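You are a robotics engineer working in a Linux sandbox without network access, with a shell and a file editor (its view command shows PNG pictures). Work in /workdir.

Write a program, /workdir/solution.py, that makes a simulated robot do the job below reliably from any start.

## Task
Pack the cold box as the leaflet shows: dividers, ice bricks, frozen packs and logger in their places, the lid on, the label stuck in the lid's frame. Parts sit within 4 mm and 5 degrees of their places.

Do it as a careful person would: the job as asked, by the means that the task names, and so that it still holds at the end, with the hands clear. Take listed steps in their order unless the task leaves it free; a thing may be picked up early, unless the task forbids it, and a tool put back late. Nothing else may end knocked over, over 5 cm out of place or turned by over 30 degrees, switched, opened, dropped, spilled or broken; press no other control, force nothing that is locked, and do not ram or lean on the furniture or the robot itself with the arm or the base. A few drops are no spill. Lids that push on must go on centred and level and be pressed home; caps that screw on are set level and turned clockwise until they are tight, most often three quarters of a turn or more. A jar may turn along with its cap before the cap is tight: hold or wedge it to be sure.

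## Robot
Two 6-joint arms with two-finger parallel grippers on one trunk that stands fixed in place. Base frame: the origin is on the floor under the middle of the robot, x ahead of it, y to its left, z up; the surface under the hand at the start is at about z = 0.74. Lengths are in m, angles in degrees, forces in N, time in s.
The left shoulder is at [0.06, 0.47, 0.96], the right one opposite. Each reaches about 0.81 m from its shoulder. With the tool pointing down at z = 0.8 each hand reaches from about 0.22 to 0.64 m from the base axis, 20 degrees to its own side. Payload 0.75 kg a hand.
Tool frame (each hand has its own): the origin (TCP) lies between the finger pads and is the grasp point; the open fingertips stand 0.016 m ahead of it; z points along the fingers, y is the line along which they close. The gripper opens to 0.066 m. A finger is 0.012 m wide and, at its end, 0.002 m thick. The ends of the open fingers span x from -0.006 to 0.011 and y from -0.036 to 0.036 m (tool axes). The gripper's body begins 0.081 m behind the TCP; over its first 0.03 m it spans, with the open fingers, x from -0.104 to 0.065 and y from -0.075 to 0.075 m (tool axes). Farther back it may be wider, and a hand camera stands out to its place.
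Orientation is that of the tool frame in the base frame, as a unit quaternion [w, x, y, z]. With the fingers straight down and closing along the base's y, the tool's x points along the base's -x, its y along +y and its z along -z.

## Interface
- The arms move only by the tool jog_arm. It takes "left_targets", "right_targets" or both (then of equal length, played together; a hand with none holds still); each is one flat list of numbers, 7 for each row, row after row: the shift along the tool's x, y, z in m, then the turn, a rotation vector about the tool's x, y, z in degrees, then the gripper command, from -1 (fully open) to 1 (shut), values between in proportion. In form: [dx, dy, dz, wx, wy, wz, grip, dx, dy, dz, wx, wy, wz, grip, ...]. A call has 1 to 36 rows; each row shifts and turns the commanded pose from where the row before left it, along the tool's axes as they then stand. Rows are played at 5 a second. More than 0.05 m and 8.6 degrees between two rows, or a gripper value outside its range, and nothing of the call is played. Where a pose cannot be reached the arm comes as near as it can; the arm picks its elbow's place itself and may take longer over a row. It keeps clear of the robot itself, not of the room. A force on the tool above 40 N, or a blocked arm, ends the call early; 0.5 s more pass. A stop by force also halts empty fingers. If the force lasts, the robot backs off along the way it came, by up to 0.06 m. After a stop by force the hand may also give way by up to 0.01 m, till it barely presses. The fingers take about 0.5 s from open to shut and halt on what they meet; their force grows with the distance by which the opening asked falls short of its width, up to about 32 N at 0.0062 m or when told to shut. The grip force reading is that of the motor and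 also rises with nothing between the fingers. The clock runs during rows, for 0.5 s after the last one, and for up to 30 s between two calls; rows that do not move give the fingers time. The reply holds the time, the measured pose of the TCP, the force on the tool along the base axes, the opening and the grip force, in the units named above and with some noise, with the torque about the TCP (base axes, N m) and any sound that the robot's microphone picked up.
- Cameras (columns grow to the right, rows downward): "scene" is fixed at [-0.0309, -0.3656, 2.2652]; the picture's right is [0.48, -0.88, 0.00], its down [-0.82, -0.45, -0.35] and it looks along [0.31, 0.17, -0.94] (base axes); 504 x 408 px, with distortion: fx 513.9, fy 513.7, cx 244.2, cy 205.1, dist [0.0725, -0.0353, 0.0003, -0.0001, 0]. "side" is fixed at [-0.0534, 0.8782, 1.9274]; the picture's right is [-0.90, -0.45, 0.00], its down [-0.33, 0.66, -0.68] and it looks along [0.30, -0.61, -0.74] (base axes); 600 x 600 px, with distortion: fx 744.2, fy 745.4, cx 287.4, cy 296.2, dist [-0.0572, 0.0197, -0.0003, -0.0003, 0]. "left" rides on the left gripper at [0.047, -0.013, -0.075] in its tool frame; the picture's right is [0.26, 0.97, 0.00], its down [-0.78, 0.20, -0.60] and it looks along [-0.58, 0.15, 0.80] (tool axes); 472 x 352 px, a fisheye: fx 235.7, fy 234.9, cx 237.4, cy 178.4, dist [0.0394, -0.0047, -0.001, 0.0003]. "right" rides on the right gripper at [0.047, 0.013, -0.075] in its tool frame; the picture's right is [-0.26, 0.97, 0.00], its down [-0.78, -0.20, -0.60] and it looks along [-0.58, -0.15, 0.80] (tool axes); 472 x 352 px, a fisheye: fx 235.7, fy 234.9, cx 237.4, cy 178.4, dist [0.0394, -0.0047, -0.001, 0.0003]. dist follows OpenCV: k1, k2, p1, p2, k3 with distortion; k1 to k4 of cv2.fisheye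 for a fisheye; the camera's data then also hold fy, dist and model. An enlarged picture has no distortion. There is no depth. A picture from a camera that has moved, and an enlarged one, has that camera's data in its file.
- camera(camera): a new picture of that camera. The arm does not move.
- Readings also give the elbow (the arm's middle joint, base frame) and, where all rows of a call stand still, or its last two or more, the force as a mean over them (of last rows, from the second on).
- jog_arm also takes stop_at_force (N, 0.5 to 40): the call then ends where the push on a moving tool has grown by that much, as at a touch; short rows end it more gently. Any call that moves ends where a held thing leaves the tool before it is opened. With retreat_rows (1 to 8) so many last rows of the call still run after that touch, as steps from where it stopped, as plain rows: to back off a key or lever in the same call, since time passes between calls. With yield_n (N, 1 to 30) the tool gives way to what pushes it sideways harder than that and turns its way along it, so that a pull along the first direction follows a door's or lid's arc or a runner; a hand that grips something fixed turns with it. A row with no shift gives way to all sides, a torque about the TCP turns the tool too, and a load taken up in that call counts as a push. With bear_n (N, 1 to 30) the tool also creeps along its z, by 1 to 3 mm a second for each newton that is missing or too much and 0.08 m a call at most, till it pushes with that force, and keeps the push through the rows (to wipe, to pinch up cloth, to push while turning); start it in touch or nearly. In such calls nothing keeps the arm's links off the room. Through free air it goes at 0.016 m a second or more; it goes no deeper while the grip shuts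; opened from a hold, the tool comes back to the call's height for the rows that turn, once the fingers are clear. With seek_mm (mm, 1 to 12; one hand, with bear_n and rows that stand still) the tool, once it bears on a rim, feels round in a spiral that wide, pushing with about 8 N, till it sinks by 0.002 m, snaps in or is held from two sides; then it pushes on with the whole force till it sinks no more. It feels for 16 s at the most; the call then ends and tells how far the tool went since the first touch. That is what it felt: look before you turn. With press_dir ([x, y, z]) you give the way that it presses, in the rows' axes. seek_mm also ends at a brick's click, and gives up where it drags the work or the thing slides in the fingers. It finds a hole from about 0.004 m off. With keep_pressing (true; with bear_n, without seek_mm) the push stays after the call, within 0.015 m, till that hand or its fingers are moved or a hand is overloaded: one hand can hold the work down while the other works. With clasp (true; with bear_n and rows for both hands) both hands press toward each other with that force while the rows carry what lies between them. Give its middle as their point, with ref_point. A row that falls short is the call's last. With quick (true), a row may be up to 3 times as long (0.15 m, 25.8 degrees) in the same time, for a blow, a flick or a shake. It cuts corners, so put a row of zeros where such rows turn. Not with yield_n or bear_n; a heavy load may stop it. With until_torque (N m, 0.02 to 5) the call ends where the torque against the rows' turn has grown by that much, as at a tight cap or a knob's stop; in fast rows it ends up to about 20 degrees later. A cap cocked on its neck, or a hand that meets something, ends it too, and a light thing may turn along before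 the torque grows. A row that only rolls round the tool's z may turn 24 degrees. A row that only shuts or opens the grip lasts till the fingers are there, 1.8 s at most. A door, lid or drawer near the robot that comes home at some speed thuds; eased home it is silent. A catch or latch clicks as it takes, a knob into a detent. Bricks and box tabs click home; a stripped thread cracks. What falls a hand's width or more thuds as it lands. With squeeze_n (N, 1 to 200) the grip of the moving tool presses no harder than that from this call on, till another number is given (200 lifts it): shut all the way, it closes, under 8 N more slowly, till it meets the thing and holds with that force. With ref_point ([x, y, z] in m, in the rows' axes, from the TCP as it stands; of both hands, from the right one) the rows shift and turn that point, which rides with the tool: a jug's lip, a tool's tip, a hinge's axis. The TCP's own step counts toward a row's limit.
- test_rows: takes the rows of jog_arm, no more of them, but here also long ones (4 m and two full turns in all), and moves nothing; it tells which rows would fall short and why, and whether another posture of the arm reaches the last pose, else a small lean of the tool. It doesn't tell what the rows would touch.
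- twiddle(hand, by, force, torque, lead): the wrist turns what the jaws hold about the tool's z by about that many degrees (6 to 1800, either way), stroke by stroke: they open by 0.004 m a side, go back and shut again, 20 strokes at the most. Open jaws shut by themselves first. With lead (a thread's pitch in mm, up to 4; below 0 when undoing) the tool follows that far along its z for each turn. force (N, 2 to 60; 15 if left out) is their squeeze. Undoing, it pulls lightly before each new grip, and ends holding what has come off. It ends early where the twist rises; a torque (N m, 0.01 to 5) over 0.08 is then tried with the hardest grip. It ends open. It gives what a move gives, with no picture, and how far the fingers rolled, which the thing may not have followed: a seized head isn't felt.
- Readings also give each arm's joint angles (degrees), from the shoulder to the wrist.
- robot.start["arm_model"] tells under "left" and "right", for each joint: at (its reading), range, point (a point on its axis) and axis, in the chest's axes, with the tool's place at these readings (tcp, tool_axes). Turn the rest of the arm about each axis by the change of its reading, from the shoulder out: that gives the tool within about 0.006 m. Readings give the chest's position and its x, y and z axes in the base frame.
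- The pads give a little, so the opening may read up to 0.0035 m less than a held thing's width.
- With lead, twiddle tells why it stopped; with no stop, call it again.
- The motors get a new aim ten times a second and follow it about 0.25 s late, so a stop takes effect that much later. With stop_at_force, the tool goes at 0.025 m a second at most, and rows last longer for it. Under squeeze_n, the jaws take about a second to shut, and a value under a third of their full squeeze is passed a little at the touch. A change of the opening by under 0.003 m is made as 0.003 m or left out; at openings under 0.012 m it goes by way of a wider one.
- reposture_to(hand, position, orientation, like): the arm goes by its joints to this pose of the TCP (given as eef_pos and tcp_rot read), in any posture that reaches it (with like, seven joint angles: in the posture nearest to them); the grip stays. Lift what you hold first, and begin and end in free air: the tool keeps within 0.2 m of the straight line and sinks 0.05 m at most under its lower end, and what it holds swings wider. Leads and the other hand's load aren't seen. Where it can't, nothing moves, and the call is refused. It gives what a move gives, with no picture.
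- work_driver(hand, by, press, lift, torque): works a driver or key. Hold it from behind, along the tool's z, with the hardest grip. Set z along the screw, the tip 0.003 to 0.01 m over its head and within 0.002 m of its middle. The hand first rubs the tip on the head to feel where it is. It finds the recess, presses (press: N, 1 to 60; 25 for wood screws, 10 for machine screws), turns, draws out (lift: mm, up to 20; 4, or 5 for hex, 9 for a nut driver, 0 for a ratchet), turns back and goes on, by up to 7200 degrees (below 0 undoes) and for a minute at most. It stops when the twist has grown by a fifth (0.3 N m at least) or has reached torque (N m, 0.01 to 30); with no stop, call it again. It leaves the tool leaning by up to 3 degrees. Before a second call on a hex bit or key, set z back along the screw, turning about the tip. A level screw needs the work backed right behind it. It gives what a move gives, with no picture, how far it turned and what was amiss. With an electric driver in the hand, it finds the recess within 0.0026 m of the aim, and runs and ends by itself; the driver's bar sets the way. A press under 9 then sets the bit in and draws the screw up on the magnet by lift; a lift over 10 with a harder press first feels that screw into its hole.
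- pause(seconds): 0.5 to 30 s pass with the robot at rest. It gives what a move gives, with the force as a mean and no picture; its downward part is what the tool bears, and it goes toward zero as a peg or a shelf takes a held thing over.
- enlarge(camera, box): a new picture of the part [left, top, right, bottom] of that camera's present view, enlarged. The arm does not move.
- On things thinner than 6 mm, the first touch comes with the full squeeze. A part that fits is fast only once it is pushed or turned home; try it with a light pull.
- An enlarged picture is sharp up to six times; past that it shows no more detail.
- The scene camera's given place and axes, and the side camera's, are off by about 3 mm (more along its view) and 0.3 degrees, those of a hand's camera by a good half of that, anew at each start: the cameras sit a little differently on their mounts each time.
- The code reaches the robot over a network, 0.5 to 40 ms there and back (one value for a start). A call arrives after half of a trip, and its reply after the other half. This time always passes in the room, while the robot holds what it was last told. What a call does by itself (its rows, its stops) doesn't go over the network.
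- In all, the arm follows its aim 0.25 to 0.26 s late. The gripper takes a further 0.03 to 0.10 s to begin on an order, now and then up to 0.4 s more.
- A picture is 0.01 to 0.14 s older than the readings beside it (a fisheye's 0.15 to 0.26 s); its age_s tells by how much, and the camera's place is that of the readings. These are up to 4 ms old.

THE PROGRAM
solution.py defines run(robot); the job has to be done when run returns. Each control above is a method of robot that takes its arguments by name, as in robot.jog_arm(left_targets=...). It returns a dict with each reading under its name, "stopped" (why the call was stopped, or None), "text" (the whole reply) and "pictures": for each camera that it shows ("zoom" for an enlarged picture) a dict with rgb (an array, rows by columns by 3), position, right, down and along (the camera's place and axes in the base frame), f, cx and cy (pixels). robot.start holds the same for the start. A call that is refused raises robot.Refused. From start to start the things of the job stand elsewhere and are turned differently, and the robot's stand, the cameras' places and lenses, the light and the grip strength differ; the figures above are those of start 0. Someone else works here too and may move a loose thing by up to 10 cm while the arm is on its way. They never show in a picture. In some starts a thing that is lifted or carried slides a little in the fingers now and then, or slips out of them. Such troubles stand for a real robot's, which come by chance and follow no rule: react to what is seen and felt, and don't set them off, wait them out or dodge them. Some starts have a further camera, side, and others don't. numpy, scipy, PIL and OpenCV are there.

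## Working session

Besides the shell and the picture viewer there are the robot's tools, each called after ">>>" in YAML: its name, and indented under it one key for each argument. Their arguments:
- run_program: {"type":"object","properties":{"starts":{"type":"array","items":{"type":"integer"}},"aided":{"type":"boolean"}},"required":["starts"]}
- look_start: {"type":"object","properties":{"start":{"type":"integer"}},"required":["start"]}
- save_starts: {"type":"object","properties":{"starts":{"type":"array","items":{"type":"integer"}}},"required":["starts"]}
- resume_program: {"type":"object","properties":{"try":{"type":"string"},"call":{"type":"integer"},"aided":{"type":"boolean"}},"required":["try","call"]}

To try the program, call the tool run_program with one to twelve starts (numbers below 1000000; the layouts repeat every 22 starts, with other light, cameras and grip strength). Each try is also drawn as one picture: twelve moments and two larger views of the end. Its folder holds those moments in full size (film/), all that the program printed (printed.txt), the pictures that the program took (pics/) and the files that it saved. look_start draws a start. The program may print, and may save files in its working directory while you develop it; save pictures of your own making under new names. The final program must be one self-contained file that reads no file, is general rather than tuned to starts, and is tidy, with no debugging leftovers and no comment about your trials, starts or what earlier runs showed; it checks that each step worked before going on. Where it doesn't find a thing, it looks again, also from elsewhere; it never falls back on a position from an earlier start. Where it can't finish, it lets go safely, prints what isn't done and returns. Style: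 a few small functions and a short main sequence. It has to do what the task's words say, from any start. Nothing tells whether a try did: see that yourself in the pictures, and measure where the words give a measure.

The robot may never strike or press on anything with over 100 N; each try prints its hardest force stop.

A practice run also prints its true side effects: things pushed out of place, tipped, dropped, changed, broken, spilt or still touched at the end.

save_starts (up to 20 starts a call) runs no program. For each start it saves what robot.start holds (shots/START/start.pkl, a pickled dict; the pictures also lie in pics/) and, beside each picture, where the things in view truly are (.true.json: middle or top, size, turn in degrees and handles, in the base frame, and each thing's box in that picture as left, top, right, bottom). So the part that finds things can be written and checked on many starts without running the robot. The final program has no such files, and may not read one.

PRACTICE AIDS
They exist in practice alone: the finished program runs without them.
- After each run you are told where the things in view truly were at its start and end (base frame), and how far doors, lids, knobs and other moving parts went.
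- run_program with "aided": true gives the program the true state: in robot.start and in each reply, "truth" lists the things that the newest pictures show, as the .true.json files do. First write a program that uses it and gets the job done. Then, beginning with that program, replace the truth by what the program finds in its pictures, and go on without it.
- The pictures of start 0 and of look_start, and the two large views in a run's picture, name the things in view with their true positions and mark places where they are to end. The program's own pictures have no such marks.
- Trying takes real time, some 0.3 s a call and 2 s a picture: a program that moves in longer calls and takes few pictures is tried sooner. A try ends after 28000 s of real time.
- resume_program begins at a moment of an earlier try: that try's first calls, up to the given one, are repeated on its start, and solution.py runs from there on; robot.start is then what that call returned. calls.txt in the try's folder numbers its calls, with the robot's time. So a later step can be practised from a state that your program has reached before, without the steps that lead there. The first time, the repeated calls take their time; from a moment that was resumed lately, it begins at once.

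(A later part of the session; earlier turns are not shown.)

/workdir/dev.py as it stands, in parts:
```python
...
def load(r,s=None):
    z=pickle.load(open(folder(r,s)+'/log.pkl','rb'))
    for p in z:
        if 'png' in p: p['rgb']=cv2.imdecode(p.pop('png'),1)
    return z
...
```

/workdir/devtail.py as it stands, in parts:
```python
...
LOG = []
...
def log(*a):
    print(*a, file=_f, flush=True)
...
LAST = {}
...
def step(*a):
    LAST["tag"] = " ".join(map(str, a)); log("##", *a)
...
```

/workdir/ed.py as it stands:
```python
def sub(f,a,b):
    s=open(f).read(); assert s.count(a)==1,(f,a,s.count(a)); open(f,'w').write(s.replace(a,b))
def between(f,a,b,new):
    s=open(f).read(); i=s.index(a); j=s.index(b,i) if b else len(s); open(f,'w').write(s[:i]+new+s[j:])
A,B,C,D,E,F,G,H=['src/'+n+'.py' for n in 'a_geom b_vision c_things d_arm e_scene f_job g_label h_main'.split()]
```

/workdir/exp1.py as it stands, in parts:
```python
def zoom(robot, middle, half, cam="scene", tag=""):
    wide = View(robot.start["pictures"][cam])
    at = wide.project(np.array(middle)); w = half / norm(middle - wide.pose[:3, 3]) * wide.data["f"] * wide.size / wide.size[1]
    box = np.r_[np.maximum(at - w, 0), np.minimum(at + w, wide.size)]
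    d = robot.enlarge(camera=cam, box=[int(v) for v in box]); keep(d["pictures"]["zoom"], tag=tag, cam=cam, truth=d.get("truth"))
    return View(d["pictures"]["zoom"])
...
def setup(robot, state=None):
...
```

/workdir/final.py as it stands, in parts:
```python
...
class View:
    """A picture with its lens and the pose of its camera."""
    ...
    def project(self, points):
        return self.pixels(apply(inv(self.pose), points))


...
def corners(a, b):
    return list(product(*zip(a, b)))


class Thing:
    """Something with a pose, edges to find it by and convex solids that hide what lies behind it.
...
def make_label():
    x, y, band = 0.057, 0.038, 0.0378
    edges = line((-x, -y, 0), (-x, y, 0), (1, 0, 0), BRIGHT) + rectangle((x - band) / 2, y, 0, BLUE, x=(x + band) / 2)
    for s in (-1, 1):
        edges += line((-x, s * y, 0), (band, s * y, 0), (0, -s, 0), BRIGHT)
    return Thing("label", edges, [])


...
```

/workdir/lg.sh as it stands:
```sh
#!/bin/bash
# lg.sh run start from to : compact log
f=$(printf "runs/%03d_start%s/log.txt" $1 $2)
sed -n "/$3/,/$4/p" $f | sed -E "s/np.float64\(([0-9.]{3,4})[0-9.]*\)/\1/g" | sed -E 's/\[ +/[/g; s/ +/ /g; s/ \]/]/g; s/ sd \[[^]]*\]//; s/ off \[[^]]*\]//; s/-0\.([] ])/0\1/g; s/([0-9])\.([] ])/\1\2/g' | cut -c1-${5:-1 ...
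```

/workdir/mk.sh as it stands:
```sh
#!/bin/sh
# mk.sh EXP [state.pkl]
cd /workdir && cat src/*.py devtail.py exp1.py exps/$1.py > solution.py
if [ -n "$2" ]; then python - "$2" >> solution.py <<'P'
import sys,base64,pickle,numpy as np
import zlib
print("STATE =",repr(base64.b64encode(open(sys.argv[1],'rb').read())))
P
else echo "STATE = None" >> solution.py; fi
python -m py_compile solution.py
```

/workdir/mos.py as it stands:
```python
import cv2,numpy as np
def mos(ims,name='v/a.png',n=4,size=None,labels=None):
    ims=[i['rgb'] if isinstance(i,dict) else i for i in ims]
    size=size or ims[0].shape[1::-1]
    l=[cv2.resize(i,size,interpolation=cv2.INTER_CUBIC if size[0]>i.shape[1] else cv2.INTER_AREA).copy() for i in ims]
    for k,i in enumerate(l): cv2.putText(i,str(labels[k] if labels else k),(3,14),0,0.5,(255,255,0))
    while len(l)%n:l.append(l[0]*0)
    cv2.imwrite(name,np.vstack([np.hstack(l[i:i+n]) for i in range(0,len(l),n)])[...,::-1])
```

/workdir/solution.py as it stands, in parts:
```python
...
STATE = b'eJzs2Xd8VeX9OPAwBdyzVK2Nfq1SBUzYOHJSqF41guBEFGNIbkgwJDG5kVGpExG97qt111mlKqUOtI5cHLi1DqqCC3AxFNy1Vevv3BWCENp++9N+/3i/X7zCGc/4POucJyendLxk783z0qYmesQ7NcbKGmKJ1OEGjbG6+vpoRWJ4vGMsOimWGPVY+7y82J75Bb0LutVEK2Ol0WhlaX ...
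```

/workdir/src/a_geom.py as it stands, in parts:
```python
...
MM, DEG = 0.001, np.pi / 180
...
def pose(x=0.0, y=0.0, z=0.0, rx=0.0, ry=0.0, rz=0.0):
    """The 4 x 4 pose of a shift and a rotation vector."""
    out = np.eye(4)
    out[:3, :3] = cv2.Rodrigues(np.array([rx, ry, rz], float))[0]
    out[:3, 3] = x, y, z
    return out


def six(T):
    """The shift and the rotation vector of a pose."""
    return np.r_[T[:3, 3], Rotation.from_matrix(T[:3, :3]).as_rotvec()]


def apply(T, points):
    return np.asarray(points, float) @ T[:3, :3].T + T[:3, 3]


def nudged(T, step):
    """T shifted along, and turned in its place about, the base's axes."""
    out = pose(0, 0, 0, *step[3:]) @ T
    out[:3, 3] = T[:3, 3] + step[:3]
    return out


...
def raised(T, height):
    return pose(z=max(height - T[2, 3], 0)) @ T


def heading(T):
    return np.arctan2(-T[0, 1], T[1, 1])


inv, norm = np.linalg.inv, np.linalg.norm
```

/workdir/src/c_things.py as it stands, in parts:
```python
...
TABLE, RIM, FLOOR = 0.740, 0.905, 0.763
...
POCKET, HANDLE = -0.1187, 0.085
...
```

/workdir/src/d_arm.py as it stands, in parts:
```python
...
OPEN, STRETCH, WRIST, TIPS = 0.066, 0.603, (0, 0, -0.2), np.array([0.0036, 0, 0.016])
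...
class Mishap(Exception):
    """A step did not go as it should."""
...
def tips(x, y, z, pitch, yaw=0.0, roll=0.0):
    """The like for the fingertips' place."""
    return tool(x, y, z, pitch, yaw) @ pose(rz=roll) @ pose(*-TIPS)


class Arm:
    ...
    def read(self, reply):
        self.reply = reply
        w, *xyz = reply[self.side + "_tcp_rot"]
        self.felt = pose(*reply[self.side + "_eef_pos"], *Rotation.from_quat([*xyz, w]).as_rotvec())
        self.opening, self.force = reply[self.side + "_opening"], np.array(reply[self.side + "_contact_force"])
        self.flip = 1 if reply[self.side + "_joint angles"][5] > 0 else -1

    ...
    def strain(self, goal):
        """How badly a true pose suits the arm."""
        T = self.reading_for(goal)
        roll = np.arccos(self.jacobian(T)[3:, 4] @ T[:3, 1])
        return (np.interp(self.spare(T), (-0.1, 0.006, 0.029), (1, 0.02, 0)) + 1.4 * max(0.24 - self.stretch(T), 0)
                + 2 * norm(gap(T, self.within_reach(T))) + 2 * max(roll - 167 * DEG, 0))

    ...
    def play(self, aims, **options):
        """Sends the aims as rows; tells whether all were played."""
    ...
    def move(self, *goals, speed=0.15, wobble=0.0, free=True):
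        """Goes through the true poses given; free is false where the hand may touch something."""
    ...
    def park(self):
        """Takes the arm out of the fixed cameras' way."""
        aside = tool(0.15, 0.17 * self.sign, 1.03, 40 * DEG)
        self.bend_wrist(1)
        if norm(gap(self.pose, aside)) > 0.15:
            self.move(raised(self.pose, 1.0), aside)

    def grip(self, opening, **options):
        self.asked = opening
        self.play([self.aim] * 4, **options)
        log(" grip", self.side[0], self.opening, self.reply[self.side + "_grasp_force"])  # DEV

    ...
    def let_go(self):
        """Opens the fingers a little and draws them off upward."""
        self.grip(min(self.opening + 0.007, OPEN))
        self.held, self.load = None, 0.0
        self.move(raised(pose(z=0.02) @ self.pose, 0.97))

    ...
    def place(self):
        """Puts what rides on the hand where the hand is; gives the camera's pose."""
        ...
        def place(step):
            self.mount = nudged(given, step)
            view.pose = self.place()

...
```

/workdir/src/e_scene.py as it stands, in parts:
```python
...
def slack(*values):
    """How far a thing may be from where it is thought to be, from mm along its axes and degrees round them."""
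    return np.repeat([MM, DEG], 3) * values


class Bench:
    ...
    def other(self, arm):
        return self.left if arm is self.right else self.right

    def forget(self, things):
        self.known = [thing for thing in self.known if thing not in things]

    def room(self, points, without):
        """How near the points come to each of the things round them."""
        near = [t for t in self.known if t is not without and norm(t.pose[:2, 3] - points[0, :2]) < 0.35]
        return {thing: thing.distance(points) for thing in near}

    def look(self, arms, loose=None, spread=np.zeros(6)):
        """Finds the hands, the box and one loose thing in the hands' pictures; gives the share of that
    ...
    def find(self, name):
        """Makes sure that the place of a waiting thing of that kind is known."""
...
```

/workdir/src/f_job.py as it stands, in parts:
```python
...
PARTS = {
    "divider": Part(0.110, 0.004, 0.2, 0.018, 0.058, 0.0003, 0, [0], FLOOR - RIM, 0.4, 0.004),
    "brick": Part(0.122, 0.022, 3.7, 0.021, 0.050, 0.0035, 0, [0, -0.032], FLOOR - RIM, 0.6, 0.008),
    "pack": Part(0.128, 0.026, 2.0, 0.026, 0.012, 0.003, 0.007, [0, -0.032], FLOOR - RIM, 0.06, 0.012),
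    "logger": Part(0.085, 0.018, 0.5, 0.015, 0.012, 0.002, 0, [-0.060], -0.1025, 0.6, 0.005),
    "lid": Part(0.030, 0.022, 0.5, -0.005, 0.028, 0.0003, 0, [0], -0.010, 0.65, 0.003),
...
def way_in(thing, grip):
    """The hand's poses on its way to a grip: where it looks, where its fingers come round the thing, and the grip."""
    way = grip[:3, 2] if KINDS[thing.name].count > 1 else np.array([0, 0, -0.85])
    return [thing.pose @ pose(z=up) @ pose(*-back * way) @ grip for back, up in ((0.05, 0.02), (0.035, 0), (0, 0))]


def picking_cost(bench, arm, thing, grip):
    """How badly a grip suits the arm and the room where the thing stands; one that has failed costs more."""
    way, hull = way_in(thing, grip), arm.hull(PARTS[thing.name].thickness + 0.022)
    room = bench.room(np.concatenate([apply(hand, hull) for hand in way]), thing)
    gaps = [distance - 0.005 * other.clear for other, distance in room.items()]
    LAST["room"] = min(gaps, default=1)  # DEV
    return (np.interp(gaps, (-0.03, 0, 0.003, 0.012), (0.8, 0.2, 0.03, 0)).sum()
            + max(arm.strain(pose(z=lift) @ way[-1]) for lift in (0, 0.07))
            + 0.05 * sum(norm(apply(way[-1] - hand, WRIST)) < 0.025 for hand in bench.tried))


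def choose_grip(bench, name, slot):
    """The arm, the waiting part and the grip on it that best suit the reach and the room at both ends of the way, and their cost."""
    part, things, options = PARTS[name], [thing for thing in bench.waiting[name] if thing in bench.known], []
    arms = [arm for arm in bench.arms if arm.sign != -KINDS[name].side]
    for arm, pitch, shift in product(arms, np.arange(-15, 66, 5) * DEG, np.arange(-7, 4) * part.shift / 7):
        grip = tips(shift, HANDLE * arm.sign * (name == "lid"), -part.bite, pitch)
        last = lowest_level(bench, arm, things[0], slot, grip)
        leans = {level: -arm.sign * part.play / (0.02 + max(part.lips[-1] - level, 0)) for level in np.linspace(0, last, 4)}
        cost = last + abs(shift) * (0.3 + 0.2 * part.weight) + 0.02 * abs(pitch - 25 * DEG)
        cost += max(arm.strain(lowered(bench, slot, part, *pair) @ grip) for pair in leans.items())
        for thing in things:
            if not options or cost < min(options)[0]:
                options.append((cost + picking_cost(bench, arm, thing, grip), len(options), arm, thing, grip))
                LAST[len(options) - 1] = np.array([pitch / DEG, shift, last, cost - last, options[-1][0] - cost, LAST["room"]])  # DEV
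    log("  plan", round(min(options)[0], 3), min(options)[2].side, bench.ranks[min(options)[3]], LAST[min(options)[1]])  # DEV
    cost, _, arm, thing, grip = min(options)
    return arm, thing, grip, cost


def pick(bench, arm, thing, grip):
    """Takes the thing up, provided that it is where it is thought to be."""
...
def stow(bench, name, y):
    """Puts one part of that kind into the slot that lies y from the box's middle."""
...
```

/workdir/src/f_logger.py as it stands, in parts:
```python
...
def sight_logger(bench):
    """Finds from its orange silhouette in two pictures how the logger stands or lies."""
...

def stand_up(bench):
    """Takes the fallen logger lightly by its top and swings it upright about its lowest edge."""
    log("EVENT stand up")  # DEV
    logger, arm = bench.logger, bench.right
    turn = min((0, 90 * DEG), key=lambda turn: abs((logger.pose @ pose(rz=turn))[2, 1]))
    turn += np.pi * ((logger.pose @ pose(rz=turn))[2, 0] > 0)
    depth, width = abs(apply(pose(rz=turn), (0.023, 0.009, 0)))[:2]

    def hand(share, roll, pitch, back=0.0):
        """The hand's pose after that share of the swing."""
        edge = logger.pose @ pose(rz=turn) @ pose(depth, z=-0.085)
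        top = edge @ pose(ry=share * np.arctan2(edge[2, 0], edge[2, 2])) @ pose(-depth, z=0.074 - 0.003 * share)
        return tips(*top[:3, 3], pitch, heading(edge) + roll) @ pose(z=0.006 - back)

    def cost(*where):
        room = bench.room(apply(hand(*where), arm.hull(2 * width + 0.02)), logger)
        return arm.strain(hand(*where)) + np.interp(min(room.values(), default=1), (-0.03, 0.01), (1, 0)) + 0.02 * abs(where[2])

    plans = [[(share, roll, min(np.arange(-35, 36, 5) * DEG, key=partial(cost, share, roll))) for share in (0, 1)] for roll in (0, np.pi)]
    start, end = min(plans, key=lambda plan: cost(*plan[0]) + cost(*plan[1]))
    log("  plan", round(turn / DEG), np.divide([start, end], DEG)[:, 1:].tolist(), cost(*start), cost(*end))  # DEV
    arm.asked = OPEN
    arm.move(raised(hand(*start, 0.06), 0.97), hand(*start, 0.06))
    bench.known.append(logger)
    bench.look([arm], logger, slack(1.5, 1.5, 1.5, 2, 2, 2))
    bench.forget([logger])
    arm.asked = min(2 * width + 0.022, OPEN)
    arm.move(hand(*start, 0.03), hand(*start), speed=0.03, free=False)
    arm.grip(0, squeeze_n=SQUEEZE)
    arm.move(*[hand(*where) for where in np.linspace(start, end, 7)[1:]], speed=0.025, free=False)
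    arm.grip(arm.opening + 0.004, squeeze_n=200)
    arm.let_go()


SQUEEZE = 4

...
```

View /workdir/runs/039_start53/film.png

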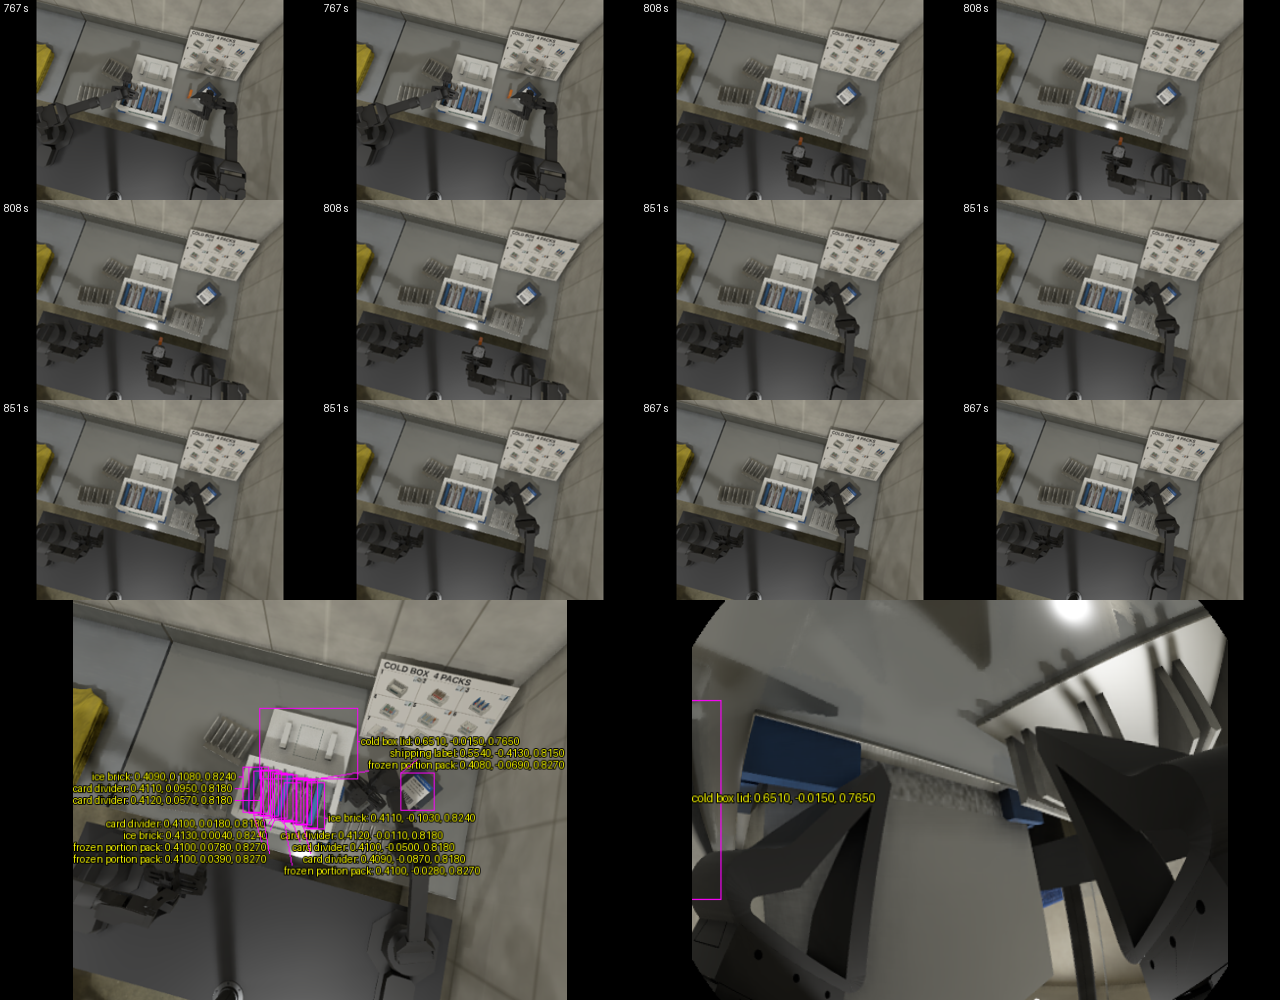

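```bash
cd /workdir && python - <<'E'
exec(open('dev.py').read())
ims=[]
for s in (53,60):
    z=load(36,s); p=[p for p in z if p['tag']=='label' and p['cam']=='scene'][0]; T=p['things'][0][1]; v=View(p)
    im=p['rgb'].copy()
    for q in v.project(apply(T,corners((-0.022,-0.056,-0.075),(0.085,0.056,-0.004)))): cv2.circle(im,tuple(q.astype(int).tolist()),3,(255,0,0),-1)
    ims.append(im)
z=load(38,53); T=[p for p in load(36,53) if p['tag']=='label'][0]['things'][0][1]
for i in (4,3):
    v=View(z[i]); im=z[i]['rgb'].copy()
    for q in v.project(apply(T,corners((-0.022,-0.056,-0.075),(0.085,0.056,-0.004)))): cv2.circle(im,tuple(q.astype(int).tolist()),2,(255,0,0),-1)
    ims.append(im)
mos(ims,'v/a.png',n=2,size=(630,510))
E
grep -h "SAVE pack0" runs/036_start{60,62,70}/log.txt; for s in 60 62 70; do t=$(grep "SAVE pack0" runs/036_start$s/log.txt | awk '{print $3}'); awk -v t=$t '$2>t-0.1 && $2<t+3' runs/036_start$s/calls.txt | tr '\n' ';'; echo; done
```

```text
SAVE pack0 766.2
SAVE pack0 753.7
SAVE pack0 757.1
356 766.2 s jog_arm;357 766.2 s camera;358 766.7 s camera;
351 753.7 s jog_arm;352 753.7 s camera;353 754.1 s camera;
343 757.1 s jog_arm;344 757.1 s camera;345 757.7 s camera;
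```

View /workdir/v/a.png

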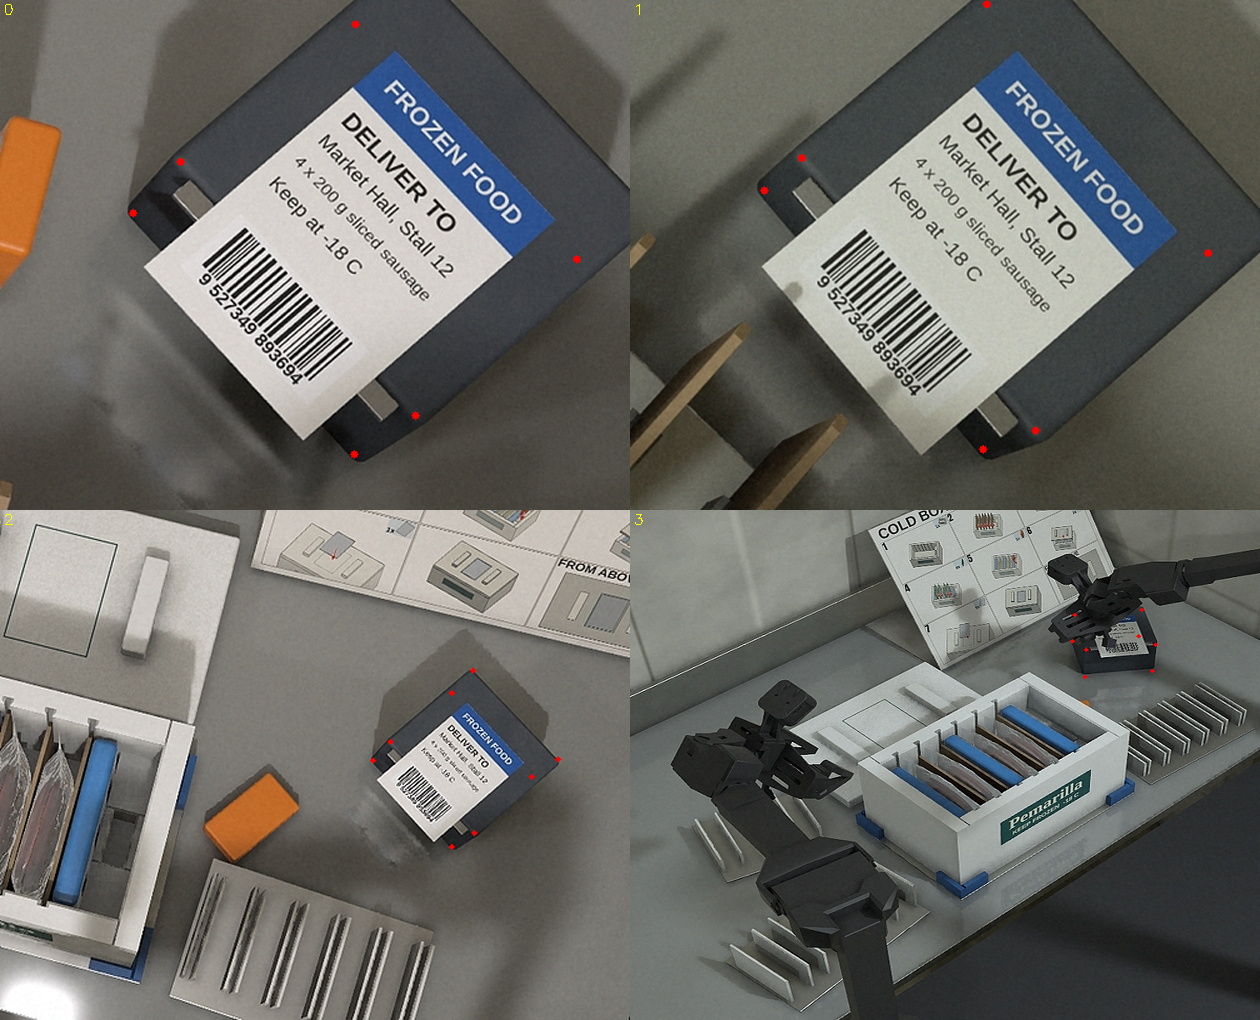

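```bash
cd /workdir && python - <<'E'
from ed import *
L='src/f_logger.py'
sub(C,'''    return Thing("label", edges, [])''','''    dispenser = corners((-0.022, -0.057, -0.075), (0.086, 0.057, -0.004))
    return Thing("label", edges, [dispenser, corners((-x, -y, -0.02), (0, y, -0.006))])''')
sub(L,'''    depth, width = abs(apply(pose(rz=turn), (0.023, 0.009, 0)))[:2]

    def hand(share, roll, pitch, back=0.0):''','''    depth, width = abs(apply(pose(rz=turn), (0.023, 0.009, 0)))[:2]
    roll = np.pi * (np.cos(heading(logger.pose @ pose(rz=turn)) - 20 * DEG) < 0)

    def hand(share, pitch, back=0.0):''')
between(L,"    plans = ","    arm.asked = OPEN",'''    start, end = [(share, min(np.arange(-35, 36, 5) * DEG, key=partial(cost, share))) for share in (0, 1)]
    log("  plan", round(turn / DEG), round(roll / DEG), start[1] / DEG, end[1] / DEG, round(cost(*start), 3), round(cost(*end), 3))  # DEV
''')
sub(L,'''    arm.move(*[hand(*where) for where in np.linspace(start, end, 7)[1:]], speed=0.025, free=False)
''','''    for where in np.linspace(start, end, 6)[1:]:
        arm.move(hand(*where), speed=0.025, free=False)
        tell(bench, "swing")  # DEV
''')
sub(L,"SQUEEZE = 4","SQUEEZE = 1")
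E
cat >> exp1.py <<'E'
def tell(g, tag):
    zoom(g.robot, g.right.pose[:3, 3] - (0, 0, 0.02), 0.1, "side" if "side" in g.robot.start["pictures"] else "scene", tag); t = [t for t in LOG[-1]["truth"] if "logger" in t["name"]]
    log("   ", tag, len(LOG) - 1, g.right.opening, g.right.reply["right_grasp_force"], t and (t[0]["centre"], t[0]["yaw"], t[0]["tilt"], t[0]["foot_top_z"]))
def topple(g, way, lean=32):
    g.find("logger"); a, t, grip, _ = choose_grip(g, "logger", pose(y=POCKET))
    pick(g, a, t, grip)
    a.move(nudged(a.pose, np.r_[0.03 * np.cos(way * DEG), 0.03 * np.sin(way * DEG), -0.06, -lean * DEG * np.sin(way * DEG), lean * DEG * np.cos(way * DEG), 0]))
    a.grip(OPEN); a.let_go(); a.park(); g.forget([t])
E
cat > exps/fall.py <<'E'
def main(robot):
    g = setup(robot, STATE); g.left.park()
    for way, sq in TRIALS:
        globals()["SQUEEZE"] = sq
        step("topple", way, sq)
        if abs(g.logger.pose[2, 2]) > 0.98: topple(g, way); sight_logger(g)
        if abs(g.logger.pose[2, 2]) < 0.98: stand_up(g); g.right.park(); sight_logger(g)
TRIALS = [(-90, 1), (180, 1), (90, 2)]
E
./mk.sh fall runs/036_start60/pack0.pkl
```

```text
(no output)
```

>>> resume_program:
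  try: "036_start60"
  call: 358
  aided: true

```text
start 60: the program crashed; ended at 805 s after 16 calls; force stops 0; side effects: none; picture: runs/040_start60/film.png
truly, at the start (base frame, m): card divider middle [0.356, -0.229, 0.799], turned -80.0 degrees; card divider middle [0.363, -0.269, 0.799], turned -80.0 degrees; card divider middle [0.37, -0.308, 0.799], turned -80.0 degrees; card divider middle [0.378, -0.348, 0.799], turned -80.0 degrees; card divider middle [0.385, -0.387, 0.799], turned -80.0 degrees; card divider middle [0.392, -0.426, 0.799], turned -80.0 degrees; ice brick middle [0.643, 0.317, 0.805], turned -104.0 degrees; ice brick middle [0.629, 0.261, 0.805], turned -104.0 degrees; ice brick middle [0.615, 0.204, 0.805], turned -104.0 degrees; frozen portion pack middle [0.368, 0.442, 0.808], turned -88.0 degrees; frozen portion pack middle [0.366, 0.378, 0.808], turned -88.0 degrees; frozen portion pack middle [0.364, 0.314, 0.808], turned -88.0 degrees; frozen portion pack middle [0.362, 0.25, 0.808], turned -88.0 degrees; temperature logger middle [0.588, -0.211, 0.782], turned -96.0 degrees; cold box lid middle [0.646, -0.012, 0.765], turned -90.0 degrees; shipping label middle [0.548, -0.395, 0.815], turned -87.0 degrees
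truly, at the end (base frame, m): card divider middle [0.412, 0.096, 0.818], turned -90.0 degrees; card divider middle [0.411, 0.057, 0.818], turned -90.0 degrees; card divider middle [0.41, 0.019, 0.818], turned -90.0 degrees; card divider middle [0.411, -0.011, 0.818], turned -90.0 degrees; card divider middle [0.41, -0.088, 0.818], turned -90.0 degrees; card divider middle [0.413, -0.049, 0.818], turned -90.0 degrees; ice brick middle [0.415, 0.004, 0.824], turned -90.0 degrees; ice brick middle [0.413, 0.111, 0.824], turned -90.0 degrees; ice brick middle [0.413, -0.101, 0.824], turned -90.0 degrees; frozen portion pack middle [0.411, -0.065, 0.827], turned -88.0 degrees; frozen portion pack middle [0.409, 0.079, 0.827], turned 87.0 degrees; frozen portion pack middle [0.411, 0.041, 0.827], turned -88.0 degrees; frozen portion pack middle [0.412, -0.029, 0.827], turned -87.0 degrees; temperature logger middle [0.577, -0.239, 0.749], turned 73.0 degrees; cold box lid middle [0.646, -0.012, 0.765], turned -90.0 degrees; shipping label middle [0.548, -0.395, 0.815], turned -87.0 degrees
Traceback (most recent call last):
  File "solution.py", line 1381, in run
    try: main(robot)
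         ~~~~^^^^^^^
  File "solution.py", line 1425, in main
    if abs(g.logger.pose[2, 2]) < 0.98: stand_up(g); g.right.park(); sight_logger(g)
                                        ~~~~~~~~^^^
  File "solution.py", line 1143, in stand_up
    start, end = [(share, min(np.arange(-35, 36, 5) * DEG, key=partial(cost, share))) for share in (0, 1)]
                          ~~~^^^^^^^^^^^^^^^^^^^^^^^^^^^^^^^^^^^^^^^^^^^^^^^^^^^^^^^
  File "solution.py", line 1141, in cost
    return arm.strain(hand(*where)) + np.interp(min(room.values(), default=1), (-0.03, 0.01), (1, 0)) + 0.02 * abs(where[2])
                                                                                                                   ~~~~~^^^
IndexError: tuple index out of range
```

```bash
cd /workdir && ./lg.sh 40 60 "##" "ZZZ" 170 | grep -v "^ T {\|^ loc\|^ mv\|^ blob" | head -70
```

```text
## topple -90 1
 plan -0.049 right 0 [15 0 -0.078 0.003 0.026 0.004]
 see r 1.0 [0.8 -1.9 -1.3 0.1 0 -0.2] box [408 -17.7 0] li0.89/135 lo1.00/66 la1.00/79 # 0
 TRUE [0.588, -0.211, 0.782] -96.0 0 [0.74, 0.825] est-true [1.9 -1 -0.8] rot [0.1 0 -5.6]
 grip r 0.017 27.5
 in hand [-0.557 0 3.224 0 -0.187 0]
 grip r 0.0656 0.1
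 grip r 0.0656 0.0
 TRUE [0.577, -0.239, 0.749] 73.0 90 [0.74, 0.758] est-true [1.9 1.3 0.7] rot [86.1 -13.6 -14.3]
EVENT stand up
```

```bash
cd /workdir && sed -i 's/abs(where\[2\])/abs(where[1])/' src/f_logger.py && ./mk.sh fall runs/036_start60/pack0.pkl; grep -A1 "## logger" runs/036_start60/log.txt
```

```text
## logger -0.119
  plan -0.049 right 0 [15.     0.    -0.078  0.003  0.026  0.004]
```

>>> resume_program:
  try: "036_start60"
  call: 358
  aided: true

```text
start 60: the program ran to its end; ended at 922 s after 82 calls; force stops 0; side effects: none; picture: runs/041_start60/film.png
truly, at the start (base frame, m): card divider middle [0.356, -0.229, 0.799], turned -80.0 degrees; card divider middle [0.363, -0.269, 0.799], turned -80.0 degrees; card divider middle [0.37, -0.308, 0.799], turned -80.0 degrees; card divider middle [0.378, -0.348, 0.799], turned -80.0 degrees; card divider middle [0.385, -0.387, 0.799], turned -80.0 degrees; card divider middle [0.392, -0.426, 0.799], turned -80.0 degrees; ice brick middle [0.643, 0.317, 0.805], turned -104.0 degrees; ice brick middle [0.629, 0.261, 0.805], turned -104.0 degrees; ice brick middle [0.615, 0.204, 0.805], turned -104.0 degrees; frozen portion pack middle [0.368, 0.442, 0.808], turned -88.0 degrees; frozen portion pack middle [0.366, 0.378, 0.808], turned -88.0 degrees; frozen portion pack middle [0.364, 0.314, 0.808], turned -88.0 degrees; frozen portion pack middle [0.362, 0.25, 0.808], turned -88.0 degrees; temperature logger middle [0.588, -0.211, 0.782], turned -96.0 degrees; cold box lid middle [0.646, -0.012, 0.765], turned -90.0 degrees; shipping label middle [0.548, -0.395, 0.815], turned -87.0 degrees
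truly, at the end (base frame, m): card divider middle [0.412, 0.096, 0.818], turned -90.0 degrees; card divider middle [0.411, 0.057, 0.818], turned -90.0 degrees; card divider middle [0.41, 0.019, 0.818], turned -90.0 degrees; card divider middle [0.411, -0.011, 0.818], turned -90.0 degrees; card divider middle [0.41, -0.088, 0.818], turned -90.0 degrees; card divider middle [0.413, -0.049, 0.818], turned -90.0 degrees; ice brick middle [0.415, 0.004, 0.824], turned -90.0 degrees; ice brick middle [0.413, 0.111, 0.824], turned -90.0 degrees; ice brick middle [0.413, -0.101, 0.824], turned -90.0 degrees; frozen portion pack middle [0.411, -0.065, 0.827], turned -88.0 degrees; frozen portion pack middle [0.409, 0.079, 0.827], turned 87.0 degrees; frozen portion pack middle [0.411, 0.041, 0.827], turned -88.0 degrees; frozen portion pack middle [0.412, -0.029, 0.827], turned -87.0 degrees; temperature logger middle [0.576, -0.144, 0.779], turned 75.0 degrees; cold box lid middle [0.648, -0.004, 0.765], turned -91.0 degrees; shipping label middle [0.548, -0.395, 0.815], turned -87.0 degrees
```

```bash
cd /workdir && ./lg.sh 41 60 "##" "ZZZ" 170 | grep -v "^ T {\|^ loc\|^ mv\|^ blob" | head -70
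```

```text
## topple -90 1
 plan -0.049 right 0 [15 0 -0.078 0.003 0.026 0.004]
 see r 0.98 [0.9 -1.9 -1.4 0 0 -0.4] box [408 -17.7 0] li0.90/137 lo0.98/65 la0.99/78 # 0
 TRUE [0.588, -0.211, 0.782] -96.0 0 [0.74, 0.825] est-true [2 -1 -0.9] rot [0 0 -5.8]
 grip r 0.017 27.7
 in hand [-0.525 0 3.615 0 -0.171 0]
 grip r 0.0656 0.4
 grip r 0.0656 0.3
 TRUE [0.583, -0.222, 0.749] -95.0 90 [0.74, 0.758] est-true [1.3 1.5 1.7] rot [90.1 3.1 -11.1]
EVENT stand up
 plan 270 180 10.0 35.0 0.003 0.013
 see r 0.92 [-0.1 -0.6 -1.1 -0.6 0.4 1.3] box [408 -17.7 0] li0.85/346 lo0.92/61 # 4
 TRUE [0.583, -0.222, 0.749] -95.0 90 [0.74, 0.758] est-true [0.9 2.7 0.7] rot [89.5 2.4 -9.7]
 grip r 0.0459 2.9
 swing 5 0.0459 2.6 ([0.584, -0.215, 0.768], 142.0, 91, [0.758, 0.778])
 swing 6 0.0459 2.6 ([0.588, -0.201, 0.788], 108.0, 94, [0.776, 0.8])
 swing 7 0.0459 2.6 ([0.593, -0.184, 0.804], 93.0, 98, [0.789, 0.82])
 swing 8 0.0459 3.0 ([0.599, -0.164, 0.816], 87.0, 104, [0.798, 0.835])
 swing 9 0.0459 2.3 ([0.599, -0.143, 0.815], 88.0, 108, [0.793, 0.837])
 grip r 0.05 0.0
 grip r 0.0568 0.0
 TRUE [0.585, -0.227, 0.749] -90.0 90 [0.74, 0.758] est-true [1.1 0.5 1.3] rot [85.9 -1.1 -1.2]
## topple 180 1
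EVENT stand up
 plan 270 180 10.0 29.999999999999996 0.003 0.01
 see r 0.98 [1.5 -1.1 -2.2 1.9 1.4 -0.6] box [408 -17.7 0] li0.70/279 lo0.98/65 # 13
 TRUE [0.585, -0.227, 0.749] -90.0 90 [0.74, 0.758] est-true [1.6 2.7 1.5] rot [87.8 0.5 -0.6]
 grip r 0.0459 3.1
 swing 14 0.0459 3.1 ([0.583, -0.219, 0.77], 101.0, 94, [0.759, 0.782])
 swing 15 0.0459 3.2 ([0.584, -0.206, 0.79], 94.0, 98, [0.776, 0.805])
 swing 16 0.0459 3.1 ([0.587, -0.189, 0.806], 91.0, 102, [0.788, 0.824])
 swing 17 0.0459 3.4 ([0.588, -0.168, 0.819], 89.0, 105, [0.799, 0.839])
 swing 18 0.0459 2.7 ([0.587, -0.147, 0.817], 90.0, 109, [0.794, 0.84])
 grip r 0.0496 0.1
 grip r 0.0568 0.0
 TRUE [0.577, -0.224, 0.749] 11.0 90 [0.74, 0.758] est-true [0.4 0.6 5.7] rot [88.5 20 -3.5]
## topple 90 2
EVENT stand up
 plan 270 180 10.0 29.999999999999996 0.006 0.025
 see r 0.82 [2.2 -2.3 -1.1 -1.3 0.1 1.4] box [408 -17.7 0] li0.64/208 lo0.82/54 # 22
 TRUE [0.577, -0.224, 0.749] 11.0 90 [0.74, 0.758] est-true [1.4 2 2] rot [87.5 19.1 -2.1]
 grip r 0.0459 2.9
 swing 23 0.0459 3.6 ([0.582, -0.214, 0.771], 133.0, 91, [0.761, 0.782])
 swing 24 0.0459 3.4 ([0.583, -0.2, 0.791], 112.0, 95, [0.778, 0.804])
 swing 25 0.0459 3.2 ([0.584, -0.184, 0.808], 106.0, 99, [0.792, 0.824])
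 swing 26 0.0459 3.6 ([0.583, -0.162, 0.816], 103.0, 103, [0.797, 0.834])
 swing 27 0.0459 2.8 ([0.576, -0.142, 0.816], 105.0, 107, [0.795, 0.837])
 grip r 0.05 0.1
 grip r 0.0568 0.1
 TRUE [0.576, -0.144, 0.779] 75.0 90 [0.77, 0.788] est-true [6.2 1.9 -7.7] rot [76 -15.7 32.5]
```

```bash
cd /workdir && python - <<'E'
from ed import *
L='src/f_logger.py'
between(L,"def stand_up",None,'''def stand_up(bench, place):
    """Takes the fallen logger lightly by its top, turns it upright in the fingers against the box's wall and sets it down near that place."""
    log("EVENT stand up")  # DEV
    logger, arm = bench.logger, bench.right
    quarters = [pose(rz=turn * DEG) for turn in (0, 90, 180, 270)]
    quarter = min(quarters, key=lambda Q: abs((logger.pose @ Q)[2, 1]) - 0.1 * np.cos(heading(logger.pose @ Q) - 20 * DEG))
    depth, width, _ = abs(apply(quarter, (0.046, 0.018, 0)))

    def hand(T, pitch=0.0, back=0.0):
        return tips(*apply(T, (0, 0, -0.014)), pitch, heading(T @ quarter)) @ pose(z=0.006 - back)

    def cost(T):
        return arm.strain(T) + crowding(bench, apply(T, arm.hull(width + 0.02)), logger)

    side = -np.sign(hand(logger.pose)[:3, 0] @ logger.pose[:3, 2])
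    pitch = min(np.arange(-25, 26, 5) * side * DEG, key=lambda pitch: cost(hand(logger.pose, pitch)))
    log("  plan", round(six(quarter)[5] / DEG), side, pitch / DEG, round(cost(hand(logger.pose, pitch)), 3))  # DEV
    arm.asked = OPEN
    arm.move(raised(hand(logger.pose, pitch, 0.06), 0.97), hand(logger.pose, pitch, 0.06))
    bench.known.append(logger)
    bench.look([arm], logger, slack(1.5, 1.5, 1.5, 2, 2, 2))
    bench.forget([logger])
    arm.asked = width + 0.02
    arm.move(hand(logger.pose, pitch, 0.03), hand(logger.pose, pitch), speed=0.03, free=False)
    arm.grip(0, squeeze_n=SQUEEZE)
    if abs(arm.opening - width) > 0.004:
        raise Mishap("the fingers missed the logger")
    bent, wall = np.arccos(-arm.pose[:3, 2] @ logger.pose[:3, 2]), bench.box.pose @ pose(0.098 * side, -0.12, -0.015)
    swing = [hand(wall @ pose(ry=share * 50 * DEG) @ pose(side * depth / 2, z=0.085) @ inv(quarter), share * (bent - 50 * DEG))
             for share in np.linspace(side, 0, 6)]
    clear = pose(0.015 * side) @ swing[0]
    arm.move(raised(arm.pose, 1.02), raised(clear, 1.02), clear)
    for T in swing:
        arm.move(T, speed=0.02, free=False)
        tell(bench, "swing")  # DEV
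    spots = product(place[0] + np.array([0, 0.02, -0.02]), place[1] + np.array([0, -0.02]))
    down = min((hand(pose(x, y, TABLE + 0.083, rz=-10 * DEG)) for x, y in spots), key=cost)
    arm.move(pose(0.005 * side, z=0.05) @ swing[-1], raised(down, 1.02), pose(z=0.03) @ down)
    tell(bench, "over")  # DEV
    arm.move(down, speed=0.02, free=False)
    tell(bench, "down")  # DEV
    arm.grip(width + 0.012)
    arm.let_go()


SQUEEZE = 4


def stow_logger(bench):
    """Puts the logger into its pocket; one that has fallen over is first stood up again."""
    if bench.tried:
        sight_logger(bench)
        if abs(bench.logger.pose[2, 2]) < 0.98:
            stand_up(bench, bench.tried[0][:2, 3])
    stow(bench, "logger", POCKET)
''')
sub(D,'''    def grip(self, opening, **options):
        self.asked = opening
        self.play([self.aim] * 4, **options)''','''    def grip(self, opening, squeeze_n=200):
        self.asked = opening
        self.play([self.aim] * 4, squeeze_n=squeeze_n)''')
between(F,"def picking_cost","def choose_grip",'''def crowding(bench, points, thing):
    """How badly the points of a hand at that thing crowd the things round it."""
    gaps = [distance - 0.005 * other.clear for other, distance in bench.room(points, thing).items()]
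    LAST["room"] = min(gaps, default=1)  # DEV
    return np.interp(gaps, (-0.03, 0, 0.003, 0.012), (0.8, 0.2, 0.03, 0)).sum()


def picking_cost(bench, arm, thing, grip):
    """How badly a grip suits the arm and the room where the thing stands; one that has failed costs more."""
    way, hull = way_in(thing, grip), arm.hull(PARTS[thing.name].thickness + 0.022)
    return (crowding(bench, np.concatenate([apply(hand, hull) for hand in way]), thing)
            + max(arm.strain(pose(z=lift) @ way[-1]) for lift in (0, 0.07))
            + 0.05 * sum(norm(apply(way[-1] - hand, WRIST)) < 0.025 for hand in bench.tried))


''')
E
sed -i 's/stand_up(g);/stand_up(g, home);/; s/g.left.park()$/g.left.park(); home = g.logger.pose[:2, 3]/; s/^TRIALS.*/TRIALS = [(-90, 4), (180, 4), (0, 4)]/' exps/fall.py
./mk.sh fall runs/036_start60/pack0.pkl
```

```text
(no output)
```

>>> resume_program:
  try: "036_start60"
  call: 358
  aided: true

```text
start 60: the program crashed; ended at 986 s after 108 calls; force stops 0; side effects: none; picture: runs/042_start60/film.png
truly, at the start (base frame, m): card divider middle [0.356, -0.229, 0.799], turned -80.0 degrees; card divider middle [0.363, -0.269, 0.799], turned -80.0 degrees; card divider middle [0.37, -0.308, 0.799], turned -80.0 degrees; card divider middle [0.378, -0.348, 0.799], turned -80.0 degrees; card divider middle [0.385, -0.387, 0.799], turned -80.0 degrees; card divider middle [0.392, -0.426, 0.799], turned -80.0 degrees; ice brick middle [0.643, 0.317, 0.805], turned -104.0 degrees; ice brick middle [0.629, 0.261, 0.805], turned -104.0 degrees; ice brick middle [0.615, 0.204, 0.805], turned -104.0 degrees; frozen portion pack middle [0.368, 0.442, 0.808], turned -88.0 degrees; frozen portion pack middle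 [0.366, 0.378, 0.808], turned -88.0 degrees; frozen portion pack middle [0.364, 0.314, 0.808], turned -88.0 degrees; frozen portion pack middle [0.362, 0.25, 0.808], turned -88.0 degrees; temperature logger middle [0.588, -0.211, 0.782], turned -96.0 degrees; cold box lid middle [0.646, -0.012, 0.765], turned -90.0 degrees; shipping label middle [0.548, -0.395, 0.815], turned -87.0 degrees
truly, at the end (base frame, m): card divider middle [0.412, 0.095, 0.818], turned -90.0 degrees; card divider middle [0.411, 0.057, 0.818], turned -90.0 degrees; card divider middle [0.41, 0.018, 0.818], turned -90.0 degrees; card divider middle [0.411, -0.011, 0.818], turned -90.0 degrees; card divider middle [0.41, -0.088, 0.818], turned -90.0 degrees; card divider middle [0.413, -0.049, 0.818], turned -90.0 degrees; ice brick middle [0.415, 0.004, 0.824], turned -90.0 degrees; ice brick middle [0.413, 0.111, 0.824], turned -90.0 degrees; ice brick middle [0.413, -0.101, 0.824], turned -90.0 degrees; frozen portion pack middle [0.411, -0.065, 0.827], turned -88.0 degrees; frozen portion pack middle [0.41, 0.079, 0.827], turned -88.0 degrees; frozen portion pack middle [0.411, 0.041, 0.827], turned -88.0 degrees; frozen portion pack middle [0.412, -0.029, 0.827], turned -88.0 degrees; temperature logger middle [0.501, -0.294, 0.749], turned 70.0 degrees; cold box lid middle [0.646, -0.011, 0.765], turned -90.0 degrees; shipping label middle [0.548, -0.395, 0.815], turned -87.0 degrees
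Traceback (most recent call last):
  File "solution.py", line 1394, in run
    try: main(robot)
         ~~~~^^^^^^^
  File "solution.py", line 1437, in main
    if abs(g.logger.pose[2, 2]) > 0.98: topple(g, way); sight_logger(g)
                                        ~~~~~~^^^^^^^^
  File "solution.py", line 1431, in topple
    a.grip(OPEN); a.let_go(); a.park(); g.forget([t])
                  ~~~~~~~~^^
  File "solution.py", line 637, in let_go
    self.move(raised(pose(z=0.02) @ self.pose, 0.97))
    ~~~~~~~~~^^^^^^^^^^^^^^^^^^^^^^^^^^^^^^^^^^^^^^^^
  File "solution.py", line 585, in move
    raise Mishap("the " + self.side + " arm was stopped")
<run_path>.Mishap: the right arm was stopped
```

```bash
cd /workdir && ./lg.sh 42 60 "##" "ZZZ" 140 | grep -v "^ T {\|^ loc\|^ mv\|^ blob\|^ see\|^ grip\|in hand" | head -70
```

```text
## topple -90 4
 plan -0.049 right 0 [15 0 -0.078 0.003 0.026 0.004]
 TRUE [0.588, -0.211, 0.782] -96.0 0 [0.74, 0.825] est-true [1.9 -1 -0.9] rot [0.1 0 -5.7]
 TRUE [0.584, -0.224, 0.749] -94.0 90 [0.74, 0.758] est-true [1.5 0.9 -0.5] rot [89.6 -2 -4.2]
EVENT stand up
 plan 90 -1.0 10.0 0.0
 TRUE [0.584, -0.224, 0.749] -94.0 90 [0.74, 0.758] est-true [0.9 2.8 -1.2] rot [88.2 -2.5 -3.3]
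 swing 5 0.0459 5.6 ([0.273, -0.136, 0.912], 180.0, 51, [0.878, 0.946])
 swing 6 0.0456 4.8 ([0.276, -0.136, 0.917], -179.0, 42, [0.879, 0.954])
 swing 7 0.0456 5.4 ([0.283, -0.135, 0.922], -180.0, 30, [0.88, 0.963])
 swing 8 0.0456 5.1 ([0.289, -0.135, 0.925], -180.0, 20, [0.882, 0.968])
 swing 9 0.0456 5.2 ([0.296, -0.135, 0.927], 180.0, 9, [0.884, 0.971])
 swing 10 0.0456 5.6 ([0.303, -0.136, 0.928], 180.0, 0, [0.885, 0.971])
 over 11 0.0456 5.0 ([0.563, -0.232, 0.8], -100.0, 2, [0.757, 0.844])
 down 12 0.0459 5.4 ([0.571, -0.228, 0.783], -100.0, 0, [0.74, 0.825])
 TRUE [0.571, -0.228, 0.782] -100.0 0 [0.74, 0.825] est-true [2.2 1.1 2.1] rot [-178.9 13.8 -2.3]
## topple 180 4
survey logger [569.7 -231.4 825 0 0 -10] [1] [66] # 16
 plan -0.074 right 0 [20 0 -0.075 0.002 0 0.014]
 TRUE [0.571, -0.228, 0.782] -100.0 0 [0.74, 0.825] est-true [1.4 -2.2 -0.2] rot [-0.9 0 -12.1]
 TRUE [0.527, -0.221, 0.749] 120.0 90 [0.74, 0.758] est-true [0.9 0.8 0.4] rot [78.8 -45 -48.3]
EVENT stand up
 plan 90 -1.0 25.0 0.019
 TRUE [0.527, -0.221, 0.749] 120.0 90 [0.74, 0.758] est-true [1.7 1.5 -0.1] rot [80.9 -45.6 -48.3]
 swing 22 0.0459 3.6 ([0.272, -0.136, 0.912], -179.0, 52, [0.878, 0.946])
 swing 23 0.0459 3.0 ([0.277, -0.135, 0.918], -179.0, 41, [0.88, 0.957])
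 swing 24 0.0459 3.7 ([0.283, -0.136, 0.924], 180.0, 30, [0.882, 0.965])
 swing 25 0.0459 2.9 ([0.289, -0.136, 0.926], -180.0, 19, [0.883, 0.97])
 swing 26 0.0459 3.7 ([0.296, -0.135, 0.929], 180.0, 10, [0.885, 0.973])
 swing 27 0.0459 3.8 ([0.303, -0.134, 0.932], 180.0, 1, [0.89, 0.975])
 over 28 0.0459 3.5 ([0.565, -0.233, 0.802], -101.0, 2, [0.758, 0.845])
 down 29 0.0459 3.1 ([0.57, -0.23, 0.783], -100.0, 0, [0.74, 0.825])
 TRUE [0.57, -0.23, 0.782] -100.0 0 [0.74, 0.825] est-true [1.3 1.7 -0.4] rot [-178.6 14.4 -0.5]
## topple 0 4
survey logger [568.4 -233.7 825 0 0 -9.6] [1] [66] # 33
 plan -0.071 right 0 [5 -0.002 -0.078 0.008 0 0.02]
 TRUE [0.57, -0.23, 0.782] -100.0 0 [0.74, 0.825] est-true [1.5 -1.6 0] rot [-1.4 0.1 -11.8]
EVENT right hand out of reach, approached as far as the arm can: row 5 (row 5: joint 5 at its end (1 is at the shoulder); short by 0.023 m a
STOP right None [-7.669 -2.606 52.542 0.514 -1.695 -0.039] [21.5, 57.6, 0.0, 27.1, 8.8, 125.8, 37.5]
EVENT right hand out of reach, approached as far as the arm can: row 2 (row 2: joint 5 at its end (1 is at the shoulder); short by 0.023 m a
STOP right None [-8.198 -2.665 49.421 0.326 -1.43 -0.104] [21.5, 57.2, 0.0, 27.0, 8.8, 125.8, 37.6]
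EVENT right hand out of reach, approached as far as the arm can: row 4 (row 4: joint 5 at its end (1 is at the shoulder); short by 0.009 m a
STOP right None [-3.949 -1.053 25.551 -0.177 0.101 -0.092] [21.5, 53.3, 0.0, 29.4, 8.7, 125.6, 37.6]
```

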